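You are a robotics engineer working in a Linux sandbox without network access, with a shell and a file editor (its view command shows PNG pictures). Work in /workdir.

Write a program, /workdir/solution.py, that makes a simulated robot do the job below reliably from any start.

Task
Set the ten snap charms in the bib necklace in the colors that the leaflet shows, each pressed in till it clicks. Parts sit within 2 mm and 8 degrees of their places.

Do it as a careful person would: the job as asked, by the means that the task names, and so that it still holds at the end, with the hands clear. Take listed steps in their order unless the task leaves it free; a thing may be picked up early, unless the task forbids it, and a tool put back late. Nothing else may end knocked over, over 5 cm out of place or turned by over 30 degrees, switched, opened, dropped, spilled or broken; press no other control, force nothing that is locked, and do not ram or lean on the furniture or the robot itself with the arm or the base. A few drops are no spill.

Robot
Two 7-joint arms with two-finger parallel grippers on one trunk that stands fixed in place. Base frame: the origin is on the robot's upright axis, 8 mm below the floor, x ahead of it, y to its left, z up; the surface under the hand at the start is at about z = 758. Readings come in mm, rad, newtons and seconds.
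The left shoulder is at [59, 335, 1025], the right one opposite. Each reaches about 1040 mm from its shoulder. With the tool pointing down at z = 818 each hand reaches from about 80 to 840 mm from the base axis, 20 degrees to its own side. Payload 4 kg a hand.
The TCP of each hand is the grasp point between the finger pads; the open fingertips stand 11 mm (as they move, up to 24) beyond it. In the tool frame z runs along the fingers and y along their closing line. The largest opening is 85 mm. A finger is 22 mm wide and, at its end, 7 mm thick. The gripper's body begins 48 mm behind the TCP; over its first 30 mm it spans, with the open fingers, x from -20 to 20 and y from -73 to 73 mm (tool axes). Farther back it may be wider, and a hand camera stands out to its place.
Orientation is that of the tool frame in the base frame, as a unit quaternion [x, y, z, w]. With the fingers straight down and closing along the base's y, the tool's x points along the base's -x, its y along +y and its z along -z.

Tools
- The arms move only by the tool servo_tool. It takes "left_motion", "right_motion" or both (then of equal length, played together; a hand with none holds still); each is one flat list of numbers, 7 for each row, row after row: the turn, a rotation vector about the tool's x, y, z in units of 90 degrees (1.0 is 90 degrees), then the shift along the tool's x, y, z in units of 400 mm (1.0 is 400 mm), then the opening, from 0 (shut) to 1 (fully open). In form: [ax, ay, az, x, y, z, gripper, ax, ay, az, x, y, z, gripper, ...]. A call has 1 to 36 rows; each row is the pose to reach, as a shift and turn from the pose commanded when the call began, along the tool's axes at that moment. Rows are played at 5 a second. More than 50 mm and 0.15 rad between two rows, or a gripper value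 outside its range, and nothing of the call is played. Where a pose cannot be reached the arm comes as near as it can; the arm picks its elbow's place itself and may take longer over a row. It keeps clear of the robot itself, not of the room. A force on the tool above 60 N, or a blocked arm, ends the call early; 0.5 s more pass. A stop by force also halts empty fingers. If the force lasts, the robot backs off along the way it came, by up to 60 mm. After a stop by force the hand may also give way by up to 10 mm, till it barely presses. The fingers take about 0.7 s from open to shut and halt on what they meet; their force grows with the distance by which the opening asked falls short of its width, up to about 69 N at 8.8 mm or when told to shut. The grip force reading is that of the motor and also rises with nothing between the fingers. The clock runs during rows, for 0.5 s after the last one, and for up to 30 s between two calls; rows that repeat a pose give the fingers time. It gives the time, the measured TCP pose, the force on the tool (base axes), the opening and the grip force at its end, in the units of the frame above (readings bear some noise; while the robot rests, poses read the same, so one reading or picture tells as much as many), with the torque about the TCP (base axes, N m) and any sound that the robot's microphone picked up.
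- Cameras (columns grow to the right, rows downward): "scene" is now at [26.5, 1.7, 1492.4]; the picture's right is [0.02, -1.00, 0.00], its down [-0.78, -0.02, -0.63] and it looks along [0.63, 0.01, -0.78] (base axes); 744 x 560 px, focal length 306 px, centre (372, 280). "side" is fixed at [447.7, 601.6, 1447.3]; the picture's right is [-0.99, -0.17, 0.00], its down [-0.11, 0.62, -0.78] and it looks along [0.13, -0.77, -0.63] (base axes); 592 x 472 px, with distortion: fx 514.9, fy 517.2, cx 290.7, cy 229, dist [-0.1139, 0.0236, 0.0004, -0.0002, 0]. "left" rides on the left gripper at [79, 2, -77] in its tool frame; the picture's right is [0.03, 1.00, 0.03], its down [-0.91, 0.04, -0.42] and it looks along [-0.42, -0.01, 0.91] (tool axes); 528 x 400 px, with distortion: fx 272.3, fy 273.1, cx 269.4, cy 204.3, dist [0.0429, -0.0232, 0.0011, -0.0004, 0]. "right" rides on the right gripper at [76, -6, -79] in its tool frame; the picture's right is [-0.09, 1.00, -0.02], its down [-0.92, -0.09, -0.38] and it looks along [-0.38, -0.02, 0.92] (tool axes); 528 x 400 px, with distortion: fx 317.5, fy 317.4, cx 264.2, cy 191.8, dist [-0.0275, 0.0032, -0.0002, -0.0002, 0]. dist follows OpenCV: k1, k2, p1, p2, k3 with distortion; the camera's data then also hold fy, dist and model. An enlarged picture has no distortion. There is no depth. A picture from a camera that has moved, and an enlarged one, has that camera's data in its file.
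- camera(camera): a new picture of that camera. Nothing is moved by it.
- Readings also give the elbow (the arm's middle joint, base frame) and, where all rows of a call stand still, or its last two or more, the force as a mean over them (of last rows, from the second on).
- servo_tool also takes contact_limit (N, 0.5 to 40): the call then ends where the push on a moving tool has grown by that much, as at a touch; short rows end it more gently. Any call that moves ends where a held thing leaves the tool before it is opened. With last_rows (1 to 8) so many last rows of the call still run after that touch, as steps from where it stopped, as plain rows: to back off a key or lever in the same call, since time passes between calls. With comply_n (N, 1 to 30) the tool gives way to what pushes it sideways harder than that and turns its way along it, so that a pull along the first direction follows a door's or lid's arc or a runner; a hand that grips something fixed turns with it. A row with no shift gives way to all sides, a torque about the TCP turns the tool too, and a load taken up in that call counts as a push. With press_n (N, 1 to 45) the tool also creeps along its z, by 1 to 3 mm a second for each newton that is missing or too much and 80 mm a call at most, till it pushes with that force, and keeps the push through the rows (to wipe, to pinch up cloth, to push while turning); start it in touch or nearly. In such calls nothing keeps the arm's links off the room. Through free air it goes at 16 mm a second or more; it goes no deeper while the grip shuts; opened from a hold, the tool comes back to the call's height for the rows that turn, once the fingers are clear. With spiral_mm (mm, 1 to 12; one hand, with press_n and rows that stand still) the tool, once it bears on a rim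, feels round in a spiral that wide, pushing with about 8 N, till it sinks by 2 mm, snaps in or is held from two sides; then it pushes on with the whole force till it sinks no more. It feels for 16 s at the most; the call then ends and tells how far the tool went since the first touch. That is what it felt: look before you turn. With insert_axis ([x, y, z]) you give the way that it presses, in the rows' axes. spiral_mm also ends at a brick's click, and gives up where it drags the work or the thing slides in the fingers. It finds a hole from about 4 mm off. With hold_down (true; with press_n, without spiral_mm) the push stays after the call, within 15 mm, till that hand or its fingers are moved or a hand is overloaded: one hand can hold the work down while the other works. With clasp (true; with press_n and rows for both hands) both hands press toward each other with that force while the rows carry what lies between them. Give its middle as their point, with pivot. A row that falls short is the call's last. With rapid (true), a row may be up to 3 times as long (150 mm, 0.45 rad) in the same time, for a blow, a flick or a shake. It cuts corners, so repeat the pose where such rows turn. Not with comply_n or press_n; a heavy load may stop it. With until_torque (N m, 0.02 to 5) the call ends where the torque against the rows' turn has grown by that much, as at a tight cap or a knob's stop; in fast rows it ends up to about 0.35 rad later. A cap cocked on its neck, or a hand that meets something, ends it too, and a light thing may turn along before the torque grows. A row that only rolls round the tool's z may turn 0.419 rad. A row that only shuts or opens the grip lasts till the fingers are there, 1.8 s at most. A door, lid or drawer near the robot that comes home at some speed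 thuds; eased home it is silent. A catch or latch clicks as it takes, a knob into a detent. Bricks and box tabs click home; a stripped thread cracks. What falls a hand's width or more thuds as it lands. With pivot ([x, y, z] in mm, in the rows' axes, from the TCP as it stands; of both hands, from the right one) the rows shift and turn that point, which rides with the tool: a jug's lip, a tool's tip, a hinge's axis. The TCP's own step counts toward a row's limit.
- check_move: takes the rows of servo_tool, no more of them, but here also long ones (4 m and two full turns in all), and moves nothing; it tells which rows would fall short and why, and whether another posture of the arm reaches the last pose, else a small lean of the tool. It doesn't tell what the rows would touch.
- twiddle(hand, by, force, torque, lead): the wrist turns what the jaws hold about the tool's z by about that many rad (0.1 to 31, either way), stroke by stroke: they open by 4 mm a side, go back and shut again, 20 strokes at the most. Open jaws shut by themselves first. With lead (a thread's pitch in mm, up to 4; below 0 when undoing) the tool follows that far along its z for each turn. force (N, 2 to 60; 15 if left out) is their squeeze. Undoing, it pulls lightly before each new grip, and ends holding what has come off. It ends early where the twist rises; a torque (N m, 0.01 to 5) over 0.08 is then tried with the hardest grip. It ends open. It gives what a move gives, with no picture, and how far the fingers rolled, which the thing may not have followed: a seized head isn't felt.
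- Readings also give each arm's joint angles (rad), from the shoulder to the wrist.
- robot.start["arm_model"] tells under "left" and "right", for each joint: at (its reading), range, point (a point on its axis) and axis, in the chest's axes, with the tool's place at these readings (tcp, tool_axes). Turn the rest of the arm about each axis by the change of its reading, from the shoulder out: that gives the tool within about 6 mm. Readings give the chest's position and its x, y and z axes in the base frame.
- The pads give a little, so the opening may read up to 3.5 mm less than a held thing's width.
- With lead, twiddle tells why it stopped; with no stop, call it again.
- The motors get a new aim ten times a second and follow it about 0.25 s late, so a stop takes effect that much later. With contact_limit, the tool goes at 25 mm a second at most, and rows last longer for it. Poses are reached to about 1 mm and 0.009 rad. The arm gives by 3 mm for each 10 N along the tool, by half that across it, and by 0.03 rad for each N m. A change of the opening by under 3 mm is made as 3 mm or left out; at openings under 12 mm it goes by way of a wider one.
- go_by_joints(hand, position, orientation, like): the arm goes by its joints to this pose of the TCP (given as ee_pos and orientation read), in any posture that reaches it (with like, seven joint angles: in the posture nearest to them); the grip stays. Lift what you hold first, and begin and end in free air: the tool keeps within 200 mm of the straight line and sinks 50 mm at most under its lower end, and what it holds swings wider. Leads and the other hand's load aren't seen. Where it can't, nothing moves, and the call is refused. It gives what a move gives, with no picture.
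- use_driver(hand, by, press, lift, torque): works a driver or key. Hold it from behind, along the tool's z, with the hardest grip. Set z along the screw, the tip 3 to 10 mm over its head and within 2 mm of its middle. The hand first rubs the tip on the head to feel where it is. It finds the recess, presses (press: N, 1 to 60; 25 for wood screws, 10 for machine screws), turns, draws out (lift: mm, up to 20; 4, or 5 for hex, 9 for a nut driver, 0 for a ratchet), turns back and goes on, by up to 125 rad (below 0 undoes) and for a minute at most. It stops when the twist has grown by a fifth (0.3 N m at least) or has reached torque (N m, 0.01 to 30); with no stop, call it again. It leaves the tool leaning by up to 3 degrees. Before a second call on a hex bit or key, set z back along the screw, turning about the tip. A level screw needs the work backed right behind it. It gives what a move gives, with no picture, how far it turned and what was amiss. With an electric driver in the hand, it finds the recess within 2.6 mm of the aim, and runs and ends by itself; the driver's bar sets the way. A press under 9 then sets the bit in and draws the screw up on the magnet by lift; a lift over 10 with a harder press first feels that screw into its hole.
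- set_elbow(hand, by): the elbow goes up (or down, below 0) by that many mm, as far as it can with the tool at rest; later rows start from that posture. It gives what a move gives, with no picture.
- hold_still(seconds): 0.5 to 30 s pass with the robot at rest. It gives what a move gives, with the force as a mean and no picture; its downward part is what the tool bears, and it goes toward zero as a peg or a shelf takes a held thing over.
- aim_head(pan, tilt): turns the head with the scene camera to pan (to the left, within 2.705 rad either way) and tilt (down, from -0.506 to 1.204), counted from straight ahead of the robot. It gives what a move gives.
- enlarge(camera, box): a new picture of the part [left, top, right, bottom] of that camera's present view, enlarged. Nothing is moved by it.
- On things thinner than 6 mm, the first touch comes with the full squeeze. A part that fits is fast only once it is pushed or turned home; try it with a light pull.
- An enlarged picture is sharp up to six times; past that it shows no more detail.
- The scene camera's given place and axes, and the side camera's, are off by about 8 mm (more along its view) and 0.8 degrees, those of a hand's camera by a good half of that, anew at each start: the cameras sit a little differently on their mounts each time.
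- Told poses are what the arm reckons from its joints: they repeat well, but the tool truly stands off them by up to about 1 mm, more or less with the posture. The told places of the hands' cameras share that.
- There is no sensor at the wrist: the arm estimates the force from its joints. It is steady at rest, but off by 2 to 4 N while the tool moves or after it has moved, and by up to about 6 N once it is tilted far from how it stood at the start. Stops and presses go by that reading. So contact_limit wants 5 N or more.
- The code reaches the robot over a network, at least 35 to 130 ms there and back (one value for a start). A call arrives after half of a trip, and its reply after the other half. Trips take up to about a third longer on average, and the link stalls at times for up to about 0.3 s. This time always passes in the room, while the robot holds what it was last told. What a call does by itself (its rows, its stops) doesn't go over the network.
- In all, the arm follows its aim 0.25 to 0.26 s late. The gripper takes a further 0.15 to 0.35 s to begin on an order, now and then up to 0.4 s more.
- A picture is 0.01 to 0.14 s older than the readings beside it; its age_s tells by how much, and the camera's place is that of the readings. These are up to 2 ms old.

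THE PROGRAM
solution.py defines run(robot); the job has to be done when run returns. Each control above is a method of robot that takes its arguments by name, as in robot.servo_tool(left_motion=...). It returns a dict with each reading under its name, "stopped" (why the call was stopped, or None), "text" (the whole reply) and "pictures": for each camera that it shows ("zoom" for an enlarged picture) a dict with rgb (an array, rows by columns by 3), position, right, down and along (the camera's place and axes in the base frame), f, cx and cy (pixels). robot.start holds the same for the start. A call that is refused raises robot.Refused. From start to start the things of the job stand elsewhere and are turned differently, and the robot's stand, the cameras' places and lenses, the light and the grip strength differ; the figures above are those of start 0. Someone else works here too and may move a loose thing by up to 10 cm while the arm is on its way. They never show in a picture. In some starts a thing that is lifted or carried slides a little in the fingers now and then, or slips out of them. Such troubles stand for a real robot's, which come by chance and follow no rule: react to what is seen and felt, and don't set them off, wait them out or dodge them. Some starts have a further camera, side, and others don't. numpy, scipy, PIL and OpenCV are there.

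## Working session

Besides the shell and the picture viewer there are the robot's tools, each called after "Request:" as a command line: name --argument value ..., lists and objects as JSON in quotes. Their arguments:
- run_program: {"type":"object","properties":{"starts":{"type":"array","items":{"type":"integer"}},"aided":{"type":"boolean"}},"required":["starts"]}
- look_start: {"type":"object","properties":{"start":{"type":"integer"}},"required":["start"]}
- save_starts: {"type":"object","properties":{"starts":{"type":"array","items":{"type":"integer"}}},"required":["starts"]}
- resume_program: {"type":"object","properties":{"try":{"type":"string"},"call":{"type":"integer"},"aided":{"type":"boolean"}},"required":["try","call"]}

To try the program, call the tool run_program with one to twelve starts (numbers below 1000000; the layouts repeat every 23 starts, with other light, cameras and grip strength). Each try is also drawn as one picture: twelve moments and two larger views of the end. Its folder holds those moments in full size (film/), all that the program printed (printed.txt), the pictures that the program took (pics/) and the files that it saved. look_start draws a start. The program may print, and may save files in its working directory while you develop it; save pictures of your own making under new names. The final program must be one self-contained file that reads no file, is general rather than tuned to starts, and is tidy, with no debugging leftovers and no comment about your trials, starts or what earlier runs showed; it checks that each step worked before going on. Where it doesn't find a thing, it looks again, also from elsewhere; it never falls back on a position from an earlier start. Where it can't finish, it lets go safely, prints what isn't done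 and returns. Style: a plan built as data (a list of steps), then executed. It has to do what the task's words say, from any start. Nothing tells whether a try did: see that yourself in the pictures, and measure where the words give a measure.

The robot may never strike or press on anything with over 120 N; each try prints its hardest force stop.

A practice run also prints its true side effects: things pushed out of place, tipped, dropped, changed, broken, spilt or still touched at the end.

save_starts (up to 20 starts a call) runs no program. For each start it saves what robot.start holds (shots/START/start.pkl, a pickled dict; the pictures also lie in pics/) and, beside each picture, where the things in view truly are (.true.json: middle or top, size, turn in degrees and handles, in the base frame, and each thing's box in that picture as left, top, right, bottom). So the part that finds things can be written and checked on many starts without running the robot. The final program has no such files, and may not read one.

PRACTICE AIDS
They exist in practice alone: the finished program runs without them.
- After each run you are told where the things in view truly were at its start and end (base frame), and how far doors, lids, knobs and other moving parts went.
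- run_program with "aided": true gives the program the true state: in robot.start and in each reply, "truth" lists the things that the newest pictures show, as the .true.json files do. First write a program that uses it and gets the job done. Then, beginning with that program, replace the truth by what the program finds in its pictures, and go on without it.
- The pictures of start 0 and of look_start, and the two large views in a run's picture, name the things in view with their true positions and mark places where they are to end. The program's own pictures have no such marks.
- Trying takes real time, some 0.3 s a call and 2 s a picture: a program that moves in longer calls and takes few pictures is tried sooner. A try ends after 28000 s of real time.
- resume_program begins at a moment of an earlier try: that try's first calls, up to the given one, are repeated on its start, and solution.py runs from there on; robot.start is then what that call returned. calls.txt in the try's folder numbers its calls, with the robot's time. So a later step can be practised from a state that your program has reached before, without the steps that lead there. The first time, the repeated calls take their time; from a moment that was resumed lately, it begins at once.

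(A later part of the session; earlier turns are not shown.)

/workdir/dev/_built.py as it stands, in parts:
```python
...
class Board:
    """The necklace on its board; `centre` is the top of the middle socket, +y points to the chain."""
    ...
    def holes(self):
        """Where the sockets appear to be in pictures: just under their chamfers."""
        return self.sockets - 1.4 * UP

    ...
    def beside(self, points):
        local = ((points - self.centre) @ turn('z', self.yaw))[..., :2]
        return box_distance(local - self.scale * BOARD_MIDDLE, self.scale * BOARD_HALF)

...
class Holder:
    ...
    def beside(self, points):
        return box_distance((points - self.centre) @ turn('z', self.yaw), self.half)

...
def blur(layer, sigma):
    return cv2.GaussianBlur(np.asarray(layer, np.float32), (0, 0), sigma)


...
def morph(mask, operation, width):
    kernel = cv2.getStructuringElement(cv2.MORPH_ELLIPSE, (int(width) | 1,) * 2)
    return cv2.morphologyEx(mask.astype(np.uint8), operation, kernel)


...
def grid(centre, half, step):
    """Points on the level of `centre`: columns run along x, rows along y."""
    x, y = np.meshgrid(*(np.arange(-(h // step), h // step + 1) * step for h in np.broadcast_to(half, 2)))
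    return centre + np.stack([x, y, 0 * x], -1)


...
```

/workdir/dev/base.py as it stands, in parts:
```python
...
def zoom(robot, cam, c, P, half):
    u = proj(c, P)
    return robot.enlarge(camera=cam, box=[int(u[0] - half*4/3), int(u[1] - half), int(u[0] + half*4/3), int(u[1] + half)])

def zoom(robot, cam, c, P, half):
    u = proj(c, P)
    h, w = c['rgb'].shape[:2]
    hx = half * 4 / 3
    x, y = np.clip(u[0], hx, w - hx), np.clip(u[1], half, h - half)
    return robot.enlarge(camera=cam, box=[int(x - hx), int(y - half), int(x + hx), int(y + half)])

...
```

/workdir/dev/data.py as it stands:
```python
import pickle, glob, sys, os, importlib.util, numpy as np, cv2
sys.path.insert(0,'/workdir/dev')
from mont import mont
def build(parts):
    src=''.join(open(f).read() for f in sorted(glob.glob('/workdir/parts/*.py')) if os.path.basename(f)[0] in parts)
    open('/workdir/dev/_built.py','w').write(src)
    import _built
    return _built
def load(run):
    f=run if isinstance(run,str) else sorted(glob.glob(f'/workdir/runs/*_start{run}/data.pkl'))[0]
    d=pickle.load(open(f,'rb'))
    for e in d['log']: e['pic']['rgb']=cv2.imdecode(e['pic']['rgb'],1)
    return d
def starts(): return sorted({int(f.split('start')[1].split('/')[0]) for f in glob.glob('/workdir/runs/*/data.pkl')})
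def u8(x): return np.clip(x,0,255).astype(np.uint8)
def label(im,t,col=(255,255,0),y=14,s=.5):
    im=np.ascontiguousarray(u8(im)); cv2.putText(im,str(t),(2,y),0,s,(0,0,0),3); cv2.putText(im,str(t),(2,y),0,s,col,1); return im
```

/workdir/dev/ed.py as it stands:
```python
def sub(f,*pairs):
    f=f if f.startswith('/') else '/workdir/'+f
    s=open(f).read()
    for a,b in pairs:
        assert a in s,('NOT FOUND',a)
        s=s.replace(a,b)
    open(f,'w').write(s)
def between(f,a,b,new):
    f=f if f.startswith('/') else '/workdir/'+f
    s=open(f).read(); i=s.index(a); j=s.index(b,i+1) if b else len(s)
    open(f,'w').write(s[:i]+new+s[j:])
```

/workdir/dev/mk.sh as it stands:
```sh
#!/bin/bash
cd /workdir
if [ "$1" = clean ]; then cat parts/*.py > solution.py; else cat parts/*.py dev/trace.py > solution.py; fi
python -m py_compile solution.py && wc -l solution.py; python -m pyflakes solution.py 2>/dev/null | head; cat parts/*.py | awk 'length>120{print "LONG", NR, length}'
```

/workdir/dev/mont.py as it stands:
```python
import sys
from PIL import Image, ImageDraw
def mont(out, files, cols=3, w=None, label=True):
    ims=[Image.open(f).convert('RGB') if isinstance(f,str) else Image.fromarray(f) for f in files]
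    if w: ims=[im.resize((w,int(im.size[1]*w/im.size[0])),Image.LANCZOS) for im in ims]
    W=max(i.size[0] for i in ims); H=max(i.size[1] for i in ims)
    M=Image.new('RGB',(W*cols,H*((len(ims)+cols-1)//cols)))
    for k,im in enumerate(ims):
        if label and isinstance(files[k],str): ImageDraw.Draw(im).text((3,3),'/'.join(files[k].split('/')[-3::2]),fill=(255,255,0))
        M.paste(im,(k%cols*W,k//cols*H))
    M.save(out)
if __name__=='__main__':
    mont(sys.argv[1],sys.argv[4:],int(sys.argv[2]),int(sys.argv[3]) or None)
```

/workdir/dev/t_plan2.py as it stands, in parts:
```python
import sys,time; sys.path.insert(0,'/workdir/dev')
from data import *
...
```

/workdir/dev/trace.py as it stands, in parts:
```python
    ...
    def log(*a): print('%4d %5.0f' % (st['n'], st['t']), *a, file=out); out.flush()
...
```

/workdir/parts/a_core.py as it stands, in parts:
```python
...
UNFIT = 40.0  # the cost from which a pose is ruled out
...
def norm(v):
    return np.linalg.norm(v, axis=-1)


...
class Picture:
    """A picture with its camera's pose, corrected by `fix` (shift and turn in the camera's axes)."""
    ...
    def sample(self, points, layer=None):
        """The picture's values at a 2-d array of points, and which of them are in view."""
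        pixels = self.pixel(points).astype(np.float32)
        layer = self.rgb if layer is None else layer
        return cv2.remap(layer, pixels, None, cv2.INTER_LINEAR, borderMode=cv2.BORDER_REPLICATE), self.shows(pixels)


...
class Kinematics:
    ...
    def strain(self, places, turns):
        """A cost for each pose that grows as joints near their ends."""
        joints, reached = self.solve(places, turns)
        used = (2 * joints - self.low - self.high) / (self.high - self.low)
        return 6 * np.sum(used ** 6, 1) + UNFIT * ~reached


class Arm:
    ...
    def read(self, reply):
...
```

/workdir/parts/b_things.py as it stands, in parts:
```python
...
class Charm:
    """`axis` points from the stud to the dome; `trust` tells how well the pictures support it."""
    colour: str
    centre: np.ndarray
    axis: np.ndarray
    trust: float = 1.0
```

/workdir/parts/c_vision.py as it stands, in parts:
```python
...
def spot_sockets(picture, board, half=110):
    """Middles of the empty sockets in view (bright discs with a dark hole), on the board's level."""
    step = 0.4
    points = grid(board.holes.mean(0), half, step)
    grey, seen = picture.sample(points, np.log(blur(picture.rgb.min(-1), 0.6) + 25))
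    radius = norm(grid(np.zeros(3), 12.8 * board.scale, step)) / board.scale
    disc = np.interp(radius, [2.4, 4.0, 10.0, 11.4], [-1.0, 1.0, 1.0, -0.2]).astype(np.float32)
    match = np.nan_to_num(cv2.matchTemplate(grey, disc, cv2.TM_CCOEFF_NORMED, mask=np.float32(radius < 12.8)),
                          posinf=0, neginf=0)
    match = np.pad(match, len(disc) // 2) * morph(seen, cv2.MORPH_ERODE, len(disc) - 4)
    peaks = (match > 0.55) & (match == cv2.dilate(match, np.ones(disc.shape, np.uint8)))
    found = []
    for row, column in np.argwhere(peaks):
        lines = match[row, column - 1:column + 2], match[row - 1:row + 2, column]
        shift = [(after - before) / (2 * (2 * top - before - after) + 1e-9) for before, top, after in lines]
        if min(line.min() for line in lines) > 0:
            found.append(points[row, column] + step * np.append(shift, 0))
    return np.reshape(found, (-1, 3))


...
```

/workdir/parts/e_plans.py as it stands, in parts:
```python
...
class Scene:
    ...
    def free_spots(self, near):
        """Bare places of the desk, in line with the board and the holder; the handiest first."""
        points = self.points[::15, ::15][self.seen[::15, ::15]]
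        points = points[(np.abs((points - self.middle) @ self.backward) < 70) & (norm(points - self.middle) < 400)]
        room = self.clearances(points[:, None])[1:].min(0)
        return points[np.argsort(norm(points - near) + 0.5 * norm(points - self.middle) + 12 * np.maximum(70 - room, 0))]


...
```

```bash
cd /workdir; python - <<'E'
import sys; sys.path.insert(0,'/workdir/dev')
from ed import *
sub('parts/b_things.py',('''`trust` tells how well the pictures support it."""''','''`trust` tells how well pictures support it; `fast` if it is set."""'''),("    trust: float = 1.0\n","    trust: float = 1.0\n    fast: bool = False\n"))
sub('parts/a_core.py',("return 6 * np.sum(used ** 6, 1) + UNFIT","return np.sum(6 * used ** 6 + 0.4 * used ** 2, 1) + UNFIT"))
sub('parts/e_plans.py',("""        return points[np.argsort(norm(points - near) + 0.5 * norm(points - self.middle) + 12 * np.maximum(70 - room, 0))]
""","""        return points[np.argsort(norm(points - near) + norm(points - self.middle) / 2 + 12 * np.maximum(70 - room, 0))]
"""))
E
dev/mk.sh
```

```text
1557 solution.py
```

Request:
run_program --starts '[1,2]' --aided true

```text
start 1: the program ran to its end; ended at 630 s after 428 calls; force stops 0; side effects: none; picture: runs/019_start1/film.png
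truly, at the start (base frame, mm): necklace board middle [554.0, -118.0, 761.0], turned -84.0 degrees; snap charm middle [631.0, 99.0, 770.0], turned -87.0 degrees; snap charm middle [656.0, 234.0, 755.0], turned -10.0 degrees; snap charm middle [675.0, 84.0, 768.0], turned -27.0 degrees; snap charm middle [637.0, 192.0, 755.0], turned -13.0 degrees; snap charm middle [531.0, 106.0, 768.0], turned -162.0 degrees; snap charm middle [499.0, 72.0, 768.0], turned 61.0 degrees; snap charm middle [506.0, 131.0, 770.0], turned -87.0 degrees; snap charm middle [590.0, 176.0, 755.0], turned -106.0 degrees; snap charm middle [547.0, 134.0, 770.0], turned -87.0 degrees; snap charm middle [643.0, 61.0, 755.0], turned 175.0 degrees; order slip middle [552.0, 467.0, 748.0], turned -91.0 degrees; hang tag middle [676.0, 444.0, 748.0], turned -86.0 degrees; eyelet press lever middle [826.0, 540.0, 1002.0], turned to -0.0 degrees (shut 0.0, open 50.0); flower brooch middle [549.0, 577.0, 752.0], turned 179.0 degrees; gift box lid middle [679.0, 569.0, 774.0], turned -178.0 degrees
truly, at the end (base frame, mm): necklace board middle [555.0, -118.0, 761.0], turned -84.0 degrees; snap charm middle [564.0, -65.0, 779.0], turned -103.0 degrees; snap charm middle [571.0, -134.0, 779.0], turned -33.0 degrees; snap charm middle [567.0, -99.0, 779.0], turned -6.0 degrees; snap charm middle [574.0, -168.0, 779.0], turned -44.0 degrees; snap charm middle [536.0, -85.0, 779.0], turned -73.0 degrees; snap charm middle [539.0, -119.0, 779.0], turned 33.0 degrees; snap charm middle [543.0, -154.0, 779.0], turned -87.0 degrees; snap charm middle [511.0, -140.0, 779.0], turned 168.0 degrees; snap charm middle [507.0, -105.0, 779.0], turned -39.0 degrees; snap charm middle [479.0, -125.0, 779.0],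 turned -135.0 degrees; order slip middle [552.0, 467.0, 748.0], turned -91.0 degrees; flower brooch middle [549.0, 577.0, 752.0], turned 179.0 degrees; bracelet sleeve middle [575.0, -624.0, 754.0], turned -91.0 degrees; hang tag middle [676.0, 444.0, 748.0], turned -86.0 degrees; bead bracelet middle [572.0, 676.0, 754.0]
truly, parts that move: eyelet press lever turns from 0 (shut) to 50 (open) degrees: -0 at the start, -0 to -0 on the way, -0 at the end; label printer print button slides from 0 (shut) to 2 (open) mm: -0 at the start, -0 to -0 on the way, -0 at the end; label printer power button slides from 0 (shut) to 2 (open) mm: -0 at the start, -0 to -0 on the way, -0 at the end; seal embosser handle turns from 0 (shut) to 18 (open) degrees: -0 at the start, -0 to -0 on the way, -0 at the end; label printer lid turns from 0 (shut) to 100 (open) degrees: -0 at the start, -0 to -0 on the way, -0 at the end; code scanner power button slides from 0 (shut) to 2 (open) mm: -0 at the start, -0 to -0 on the way, -0 at the end
All ten charms have clicked into their sockets.

start 2: the program ran to its end; ended at 201 s after 141 calls; force stops 0; side effects: none; picture: runs/019_start2/film.png
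truly, at the start (base frame, mm): necklace board middle [620.0, -130.0, 753.0], turned 157.0 degrees; snap charm middle [589.0, 188.0, 748.0], turned 16.0 degrees; snap charm middle [662.0, 129.0, 762.0], turned -79.0 degrees; snap charm middle [637.0, 160.0, 761.0], turned -162.0 degrees; snap charm middle [582.0, 230.0, 748.0], turned 146.0 degrees; snap charm middle [539.0, 123.0, 761.0], turned 157.0 degrees; snap charm middle [545.0, 88.0, 761.0], turned -86.0 degrees; snap charm middle [588.0, 76.0, 748.0], turned 114.0 degrees; snap charm middle [652.0, 209.0, 748.0], turned 113.0 degrees; snap charm middle [778.0, 189.0, 748.0], turned -34.0 degrees; snap charm middle [685.0, 131.0, 761.0], turned -101.0 degrees; order slip middle [511.0, 476.0, 741.0], turned -79.0 degrees; hang tag middle [638.0, 480.0, 741.0], turned -74.0 degrees; eyelet press lever middle [764.0, 607.0, 996.0], turned to -0.0 degrees (shut 0.0, open 50.0); flower brooch middle [485.0, 583.0, 745.0], turned -169.0 degrees; gift box lid middle [614.0, 603.0, 768.0], turned -166.0 degrees
truly, at the end (base frame, mm): necklace board middle [620.0, -130.0, 753.0], turned 157.0 degrees; snap charm middle [589.0, 188.0, 748.0], turned 16.0 degrees; snap charm middle [662.0, 129.0, 762.0], turned -79.0 degrees; snap charm middle [637.0, 160.0, 761.0], turned -162.0 degrees; snap charm middle [582.0, 230.0, 748.0], turned 146.0 degrees; snap charm middle [539.0, 123.0, 761.0], turned 157.0 degrees; snap charm middle [545.0, 88.0, 761.0], turned -86.0 degrees; snap charm middle [588.0, 76.0, 748.0], turned 114.0 degrees; snap charm middle [652.0, 209.0, 748.0], turned 113.0 degrees; snap charm middle [778.0, 189.0, 748.0], turned -34.0 degrees; snap charm middle [685.0, 131.0, 761.0], turned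 -101.0 degrees; order slip middle [511.0, 476.0, 741.0], turned -79.0 degrees; flower brooch middle [485.0, 583.0, 745.0], turned -169.0 degrees; bead bracelet middle [486.0, 685.0, 747.0]; gift box lid middle [614.0, 603.0, 768.0], turned -166.0 degrees; hang tag middle [638.0, 480.0, 741.0], turned -74.0 degrees
truly, parts that move: eyelet press lever turns from 0 (shut) to 50 (open) degrees: -0 at the start, -0 to -0 on the way, -0 at the end; label printer print button slides from 0 (shut) to 2 (open) mm: -0 at the start, -0 to -0 on the way, -0 at the end; label printer power button slides from 0 (shut) to 2 (open) mm: -0 at the start, -0 to -0 on the way, -0 at the end
Not done: measure the necklace (the sockets are not where they were); match the cameras; set the charm in socket 1; set the charm in socket 2; set the charm in socket 3; set the charm in socket 4; set the charm in socket 5; set the charm in socket 6; set the charm in socket 7; set the charm in socket 8; set the charm in socket 9; set the charm in socket 10; clear the hands and check the necklace
```

```bash
cd /workdir; cut -c1-190 runs/019_start1/log.txt | head -48; grep -E "push|SETBACK|END|TRUE|STOP" runs/019_start1/log.txt | cut -c1-200; cut -c1-120 runs/019_start2/log.txt | head -24; ls runs/019_start2/pics | head -40 | tr '\n' ' '
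```

```text
   0     0 STEP read the leaflet 
   1     9   joints left
   2    17   joints right
   5    17 survey [ 540.7 -118.   777.9] 275.3 1.000 [593.1 119.5 764.3] bl642,196:0.95 re647,64:0.93 bl636,101:0.92 pu594,179:0.91 pu551,137:0.91 te533,109:0.85 pi661,238:0.84 te509,135:0.8
   8    17 leaflet ['blue', 'pink', 'pink', 'blue', 'teal', 'yellow', 'teal', 'purple', 'purple', 'red']
   8    17 STEP measure the necklace 
  11    17 survey [ 540.8 -118.   777.9] 275.3 1.000 [593.1 119.4 764.3] bl642,196:0.95 re647,64:0.92 pu594,179:0.91 bl636,101:0.91 pu551,137:0.91 te533,109:0.85 pi661,238:0.84 te509,135:0.8
  30    46 calib 6 [-0.9  2.9 -3.   0.1 -0.1  0.2] [ 538.7 -119.5  774. ] 1.046 rms 0.42
  48    72 calib 5 [-3.4  5.6  0.3  0.3 -0.3 -0.2] [ 539.2 -119.3  773.4] 1.048 rms 0.48
  48    72 STEP match the cameras 
  52    75 survey [ 544.  -118.6  773.7] 275.2 1.047 [597.3 120.5 758.9] bl646,197:0.96 bl640,102:0.94 pu554,138:0.91 pu598,181:0.91 re651,64:0.89 te537,110:0.88 te512,136:0.88 pi665,240:0.8
  60    87 calib 2 [-1.7 -1.2 12.3 -0.3  0.2 -0.1] [ 539.1 -119.3  773.7] 1.047 rms 0.23
  60    87 STEP set the charm in socket 1 blue
  63    87 survey [ 539.2 -119.3  773.7] 275.2 1.047 [591.  115.3 758.9] bl638,191:0.95 bl633,97:0.93 pu549,133:0.91 pu591,174:0.91 re643,60:0.90 te532,105:0.89 te508,131:0.87 pi657,232:0.86
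  63    87 choose blue [633.6  97.7 769.8] tilt 0 az 0 tr 0.93
  63    87 views ['0.2', '0.3', '0.4']
  71   104 fit left 2 blue [631.2  98.1 770.4] tilt 0 az 0 tr 0.97 err [ 0.2 -0.9 -1.5] T0
  71   104 grasp left True cost 0.8 lean 22 yaw -23 side 0 open 28 [-8.   0.  21.2] clear [ 6.4 11.3]
  74   110 refind [ 0.1  0.3 -0. ] 0.94 err [ 0.3 -0.6 -1.5] T0
  77   114   lower 0 [ 0.2 -0.2 -0.2]
  79   117 held True [-8.2 -0.  21. ] lam 22 w 0.1
  79   117 seat cost 0.6 lean 22 yaw -38 side 0 open 27
  84   123   lower 10 [1.  0.5 0.3]
  85   123 refind [-0.1 -0.3 -0. ] 0.87 err [ 0.4 -0.5 -0.8] T0
  87   125   lower 6 [-0.1  0.3  0.7]
  91   131   HEARD snap
  92   132 push True 0.7/0.3:6/1 0.6/0.3:10/1 0.5/0.5:15/2 -0.4/0.4:18/2 -0.4/0.1:3/2
  94   135 STEP set the charm in socket 2 pink
 101   142 survey [ 539.2 -119.3  773.7] 275.3 1.047 [591.  115.3 758.9] bl638,191:0.96 pu591,174:0.91 pu549,133:0.91 te532,105:0.89 re643,60:0.88 te508,131:0.88 pi657,232:0.87 pi675,83:0.84
 101   142 choose pink [675.5  83.1 769.8] tilt 0 az 0 tr 0.84
 101   142 views ['0.3', '0.3', '0.3']
 109   159 fit left 2 pink [675.   83.7 769.1] tilt 0 az 0 tr 0.92 err [-0.  -0.3 -0.8] T0
 109   159 grasp left True cost 0.9 lean 30 yaw -62 side 0 open 28 [-8.  0. 22.] clear [4.8 9.7]
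 111   164 refind [-0.  -0.3 -0. ] 0.94 err [-0.1 -0.6 -0.8] T0
 114   167   lower 0 [ 0.6  0.1 -0. ]
 116   171 held True [-8.2  0.  22. ] lam 30 w 0.1
 116   171 seat cost 0.4 lean 30 yaw -41 side 0 open 27
 120   176   lower 10 [-0.5 -0.1 -0.4]
 121   176 refind [-0.5  0.3  0.1] 0.84 err [ 0.1 -0.  -1.4] T0
 123   178   lower 6 [-0.2 -0.4 -0.6]
 127   184   HEARD snap
 128   185 push True 0.7/0.5:4/1 0.6/0.3:8/1 0.4/0.2:13/1 -0.6/0.5:16/0 -0.6/0.2:2/1
 130   188 STEP set the charm in socket 3 pink
 137   195 survey [ 539.2 -119.3  773.7] 275.3 1.047 [591.1 115.4 758.9] bl638,191:0.96 pu549,133:0.91 pu591,174:0.91 te532,105:0.89 re643,60:0.88 te508,131:0.88 pi657,232:0.86 ye501,71:0.39
 137   195 choose pink [657.5 232.5 756.5] tilt 0 az 0 tr 0.86
 137   195 views ['1.1', '0.4', '0.5']
 145   210 fit left 2 pink [656.1 233.6 756.5] tilt 0 az 0 tr 0.96 err [ 0.1 -0.4 -0.3] T0
 145   210 grasp left True cost 0.8 lean 22 yaw -20 side 0 open 28 [-8.   0.  21.2] clear [6.5 8.8]
  92   132 push True 0.7/0.3:6/1 0.6/0.3:10/1 0.5/0.5:15/2 -0.4/0.4:18/2 -0.4/0.1:3/2
 128   185 push True 0.7/0.5:4/1 0.6/0.3:8/1 0.4/0.2:13/1 -0.6/0.5:16/0 -0.6/0.2:2/1
 166   238 push True 1.3/0.5:3/0 1.3/0.3:7/1 1.1/0.4:12/1 0.2/0.4:15/0 0.2/0.2:1/4
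 201   289 push True 1.6/0.6:4/0 1.5/0.3:7/1 1.4/0.3:12/1 0.5/0.1:15/1 0.5/0.3:2/1
 238   346 push True 0.7/0.7:3/3 0.6/0.5:8/2 0.4/0.1:14/1 -0.3/0.3:19/1 -0.2/0.1:3/2
 273   403 push True 0.3/0.7:4/1 0.2/0.6:10/2 -0.7/0.1:15/2 -0.7/0.3:3/2
 308   454 push True 0.1/0.3:7/2 -0.0/0.3:12/2 -0.7/0.5:16/1 -0.7/0.3:4/1
 345   506 push True 1.2/0.3:5/2 1.1/0.2:11/2 0.9/0.1:15/1 0.3/0.3:19/1 0.3/0.0:2/2
 382   563 push True 1.8/0.7:3/2 1.7/0.6:8/2 1.6/0.4:13/1 0.6/0.1:18/1 0.6/0.4:3/2
 418   618 push True 0.9/0.3:4/1 0.8/0.2:9/2 0.7/0.2:13/0 -0.5/0.4:17/2 -0.5/0.1:1/2
 428   628 END empty [] cpu 64 pics 110
 428   628 TRUE 0.9/5.3/0 1.5/5.3/0 1.1/5.3/0 1.6/5.3/0 1.3/5.3/0 1.4/5.3/0 1.9/5.3/0 1.4/5.3/0 0.8/5.3/0 1.1/5.3/0
   0     0 STEP read the leaflet 
   1     9   joints left
   2    17   joints right
   5    17 survey [606.6 -94.  777.9] 157.4 1.000 [600.2 150.8 764.3] te523,132:0.94 bl641,139:0.91 re529,99:0.90 bl616,
   8    17 leaflet ['purple', 'blue', 'blue', 'purple', 'teal', 'red', 'teal', 'pink', 'pink', 'yellow']
   8    17 STEP measure the necklace 
  11    17 survey [606.7 -94.  777.9] 157.4 1.000 [600.2 150.9 764.3] te523,132:0.94 bl641,139:0.91 bl616,168:0.90 te571
  30    47 SETBACK the sockets are not where they were
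  37    54 survey [606.7 -94.  777.9] 157.3 1.000 [600.2 150.9 764.3] te523,132:0.94 bl641,139:0.90 bl616,168:0.90 re529
  56    83 SETBACK the sockets are not where they were
  63    90 survey [606.7 -94.  777.9] 157.3 1.000 [600.2 150.8 764.3] te523,132:0.94 bl641,139:0.91 re529,99:0.90 bl616,
  76   110 SETBACK the sockets are not where they were
  81   121   joints left
  84   121 survey [606.7 -94.  777.9] 157.4 1.000 [600.1 150.8 764.3] te523,132:0.95 bl641,139:0.91 bl616,168:0.90 re529
  97   140 SETBACK the sockets are not where they were
 104   147 survey [606.7 -94.  777.9] 157.3 1.000 [600.3 151.  764.3] te523,132:0.95 bl641,139:0.91 bl616,168:0.89 ye662
 117   167 SETBACK the sockets are not where they were
 124   174 survey [606.7 -94.  777.9] 157.4 1.000 [600.3 150.9 764.3] te523,132:0.94 bl641,139:0.91 re529,99:0.90 bl616,
 137   194 SETBACK the sockets are not where they were
 137   194 STEP clear the hands 
 141   201 END empty [0, 1, 2, 3, 4, 5, 6, 7, 8, 9] cpu 14 pics 52
 141   201 TRUE 251.5/-29.9/0 189.3/-15.9/0 218.7/-16.9/31 294.1/-29.9/0 206.8/-16.9/31 173.5/-16.9/0 143.6/-29.9/0 268.
000_left.json 000_left.png 000_right.json 000_right.png 000_scene.json 000_scene.png 000_side.json 000_side.png 005_zoom.json 005_zoom.png 006_zoom.json 006_zoom.png 007_zoom.json 007_zoom.png 008_zoom.json 008_zoom.png 009_zoom.json 009_zoom.png 010_zoom.json 010_zoom.png 011_zoom.json 011_zoom.png 012_zoom.json 012_zoom.png 013_zoom.json 013_zoom.png 020_zoom.json 020_zoom.png 023_zoom.json 023_zoom.png 027_zoom.json 027_zoom.png 029_zoom.json 029_zoom.png 033_zoom.json 033_zoom.png 037_zoom.json 037_zoom.png 043_zoom.json 043_zoom.png 
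```

```bash
cd /workdir; python dev/mont.py view/w.png 3 440 runs/019_start2/pics/0{20,23,27,29,33,37}_zoom.png; cat runs/019_start2/pics/037_zoom.json | head -c 600
```

```text
{"position": [631.8, -113.1, 1006.4], "right": [-0.6932, -0.7206, -0.0146], "down": [-0.7119, 0.6814, 0.1694], "along": [-0.1122, 0.1279, -0.9855], "f": 505.1, "cx": 245.6, "cy": 271.1, "age_s": 0.044}
```

View /workdir/view/w.png

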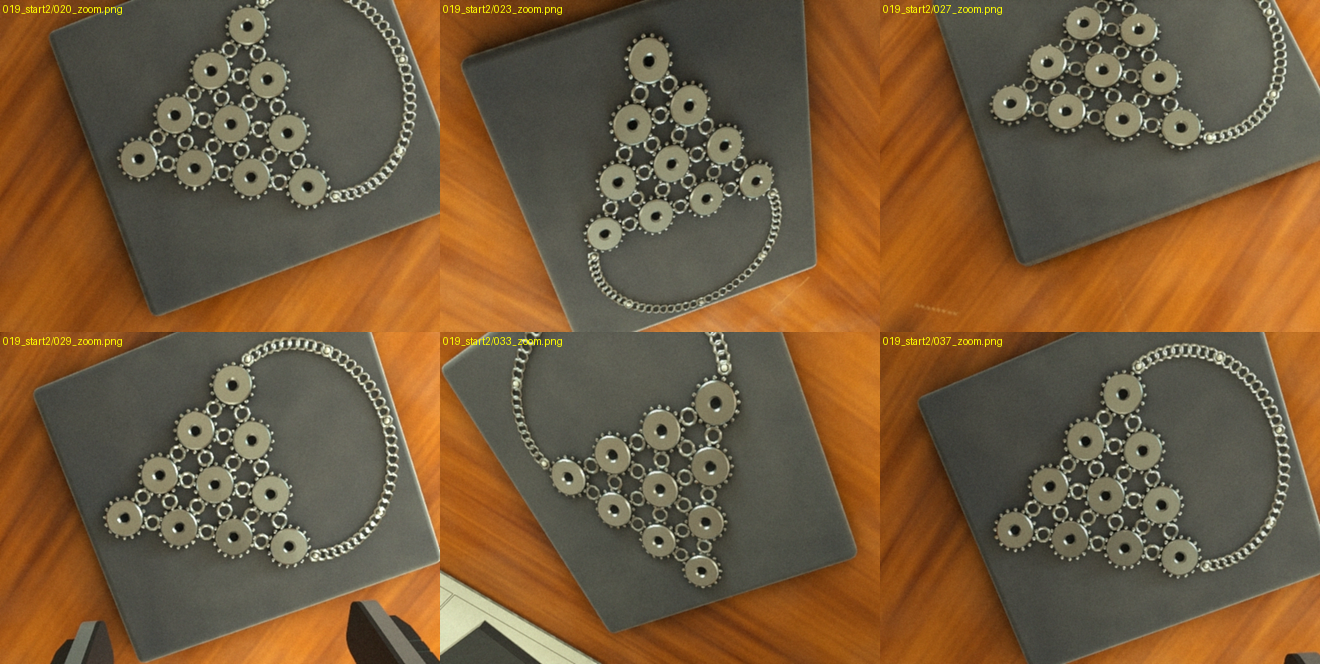

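```bash
cd /workdir; cat >> dev/data.py <<'E'
import json
def pic(f):
    d=json.load(open(f[:-4]+'.json')); d['rgb']=cv2.imread(f)[...,::-1].copy(); return d
E
cat > dev/t_sock.py <<'E'
import sys,time; sys.path.insert(0,'/workdir/dev')
from data import *
S=build('abc')
np.set_printoptions(precision=2,suppress=True,linewidth=200)
cal=pickle.load(open('dev/cal.pkl','rb'))
sets={'hand':[],'head':[],'dark':[]}
for s in starts():
    o=cal[s]; d=load(s); b=S.Board(**o['board'])
    for e in d['log']:
        if e['tag']=='calib' and o['fix'] is not None: sets['hand'].append((S.Picture(e['pic'],o['fix']),b))
        if e['tag']=='board': sets['head'].append((S.Picture(e['pic'],o['hfix']),b))
b=S.Board(**cal[2]['board'])
for f in sorted(glob.glob('runs/019_start2/pics/*zoom.png')):
    d=pic(f)
    if d['position'][2]<1300: sets['dark'].append((S.Picture(d,cal[2]['fix']),b))
def variant(p,b,chan,prof,R,sig,med):
    step=.4; pts=S.grid(b.holes.mean(0),100,step)
    g,seen=p.sample(pts,np.log(S.blur(chan(p.rgb),.6)+25))
    if med: g=cv2.morphologyEx(g,cv2.MORPH_OPEN,cv2.getStructuringElement(cv2.MORPH_ELLIPSE,(med,med)))
    if sig: g=S.blur(g,sig)
    r=S.norm(S.grid(np.zeros(3),12.8*b.scale,step))/b.scale
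    disc=np.interp(r,*prof).astype(np.float32)
    m=np.nan_to_num(cv2.matchTemplate(g,disc,cv2.TM_CCOEFF_NORMED,mask=np.float32(r<R)),posinf=0,neginf=0)
    ok=S.morph(seen,cv2.MORPH_ERODE,len(disc)-4)
    m=np.pad(m,len(disc)//2)*ok
    dist=S.norm(pts[...,None,:]-b.holes); tr=[]; er=[]
    for k in range(10):
        sel=dist[...,k]<4
        if ok[sel].all(): tr.append(m[sel].max()); er.append(pts[sel][m[sel].argmax()]-b.holes[k])
    return tr,m[(dist.min(-1)>9)&(b.beside(pts)<0)].max(),np.array(er)-np.mean(er,0)
mn=lambda x:x.min(-1); me=lambda x:x.mean(-1)
A=([2.4,4,10,11.4],[-1,1,1,-.2]); B=([2.4,4,10,11.4],[-1,1,1,.4]); C=([2.2,3.4,10,11.4],[-1,1,1,.4])
for name,v in dict(old=(mn,A,12.8,0,0),mean=(me,A,12.8,0,0),meanB=(me,B,12.8,0,0),hole=(me,A,9.8,0,0),holeC=(me,C,9.8,0,0),open7=(me,A,12.8,0,7),open7B=(me,B,12.8,0,7),open7C=(me,C,12.8,0,7),open9B=(me,B,12.8,0,9),open7h=(me,A,9.8,0,7)).items():
    print(name,end=': ')
    for k,l in sets.items():
        r=[variant(p,b,*v) for p,b in l[:60]]
        t=np.concatenate([x[0] for x in r]); print(k,np.percentile(t,[0,2,50]),np.percentile([x[1] for x in r],[50,100]),'sd %.2f'%np.concatenate([x[2] for x in r])[:,:2].std(),end=' | ')
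    print()
E
python dev/t_sock.py
```

```text
old: hand [0.29 0.57 0.8 ] [0.34 0.41] sd 0.16 | head [0.76 0.78 0.83] [0.35 0.44] sd 0.12 | dark [0.52 0.55 0.74] [0.34 0.37] sd 0.19 | 
mean: hand [0.29 0.62 0.82] [0.35 0.44] sd 0.16 | head [0.79 0.8  0.85] [0.35 0.48] sd 0.12 | dark [0.59 0.6  0.78] [0.34 0.37] sd 0.19 | 
meanB: hand [0.33 0.67 0.81] [0.31 0.52] sd 0.16 | head [0.74 0.75 0.8 ] [0.33 0.37] sd 0.12 | dark [0.67 0.69 0.79] [0.31 0.36] sd 0.20 | 
hole: hand [0.41 0.86 0.95] [0.51 0.72] sd 0.19 | head [0.85 0.86 0.92] [0.49 0.58] sd 0.12 | dark [0.86 0.88 0.93] [0.46 0.51] sd 0.23 | 
holeC: hand [0.36 0.91 0.98] [0.48 0.68] sd 0.19 | head [0.89 0.9  0.96] [0.48 0.54] sd 0.12 | dark [0.9  0.92 0.96] [0.43 0.48] sd 0.23 | 
open7: hand [0.38 0.84 0.92] [0.38 0.47] sd 0.15 | head [0.87 0.88 0.91] [0.38 0.5 ] sd 0.12 | dark [0.84 0.85 0.91] [0.37 0.44] sd 0.20 | 
open7B: hand [0.38 0.82 0.86] [0.34 0.54] sd 0.15 | head [0.79 0.79 0.82] [0.36 0.41] sd 0.12 | dark [0.8  0.81 0.85] [0.34 0.4 ] sd 0.21 | 
open7C: hand [0.35 0.87 0.9 ] [0.32 0.47] sd 0.15 | head [0.83 0.84 0.87] [0.33 0.38] sd 0.11 | dark [0.85 0.86 0.89] [0.32 0.36] sd 0.21 | 
open9B: hand [0.37 0.82 0.86] [0.36 0.54] sd 0.15 | head [0.78 0.79 0.82] [0.37 0.42] sd 0.12 | dark [0.8  0.81 0.85] [0.35 0.41] sd 0.20 | 
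open7h: hand [0.41 0.91 0.95] [0.56 0.78] sd 0.18 | head [0.9  0.9  0.94] [0.54 0.64] sd 0.12 | dark [0.91 0.92 0.95] [0.54 0.61] sd 0.23 | 
```

```bash
cd /workdir; python - <<'E'
import sys; sys.path.insert(0,'/workdir/dev')
from ed import *
sub('parts/c_vision.py',("""np.log(blur(picture.rgb.min(-1), 0.6) + 25))
""","""np.log(blur(picture.rgb.mean(-1), 0.6) + 25))
    matt = cv2.morphologyEx(grey, cv2.MORPH_OPEN, cv2.getStructuringElement(cv2.MORPH_ELLIPSE, (7, 7)))
"""),("[2.4, 4.0, 10.0, 11.4], [-1.0, 1.0, 1.0, -0.2]","[2.2, 3.4, 10.0, 11.4], [-1.0, 1.0, 1.0, 0.4]"),("cv2.matchTemplate(grey,","cv2.matchTemplate(matt,"),("(match > 0.55)","(match > 0.68)"))
E
dev/mk.sh
cat > dev/rep.py <<'E'
import sys,glob,re
for d in sorted(glob.glob(f'/workdir/runs/{int(sys.argv[1]):03d}_*'),key=lambda d:int(d.split('start')[1])):
    L=open(d+'/log.txt').read().split('\n')
    print('==',d.split('/')[-1],[l for l in L if 'END' in l][:1],'lays',sum(' lay ' in l for l in L),'snapF',[re.findall(r':(-?\d+)/',l)[-2] for l in L if 'push True' in l][:10:3])
    step=''; n=0
    for l in L:
        if 'STEP' in l: step=' '.join(l.split()[-2:])
        if re.search('SETBACK|CRASH|push False|HEARD (?!snap)',l):
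            n+=1
            if n<=int((sys.argv+[12])[2]): print('   ',step,'|',l[:150])
    if n>12: print('    ...',n)
E
cat > dev/dump.py <<'E'
import sys; sys.path.insert(0,'/workdir/dev')
from data import *
# usage: dump.py run:start:from:to[:tag] ...
ims=[]
for a in sys.argv[1:]:
    r,s,lo,hi,*tag=a.split(':')
    ims+=[label(cv2.resize(cv2.imdecode(j,1),(264,200),interpolation=cv2.INTER_AREA),f'{s} {n} {t}') for n,t,j in pickle.load(open(f'/workdir/runs/{int(r):03d}_start{s}/dump.pkl','rb')) if int(lo)<=n<=int(hi) and (not tag or t==tag[0])]
mont('/workdir/view/w.png',ims[:30],min(len(ims),5 if len(ims)%6 else 6))
E
```

```text
1558 solution.py
```

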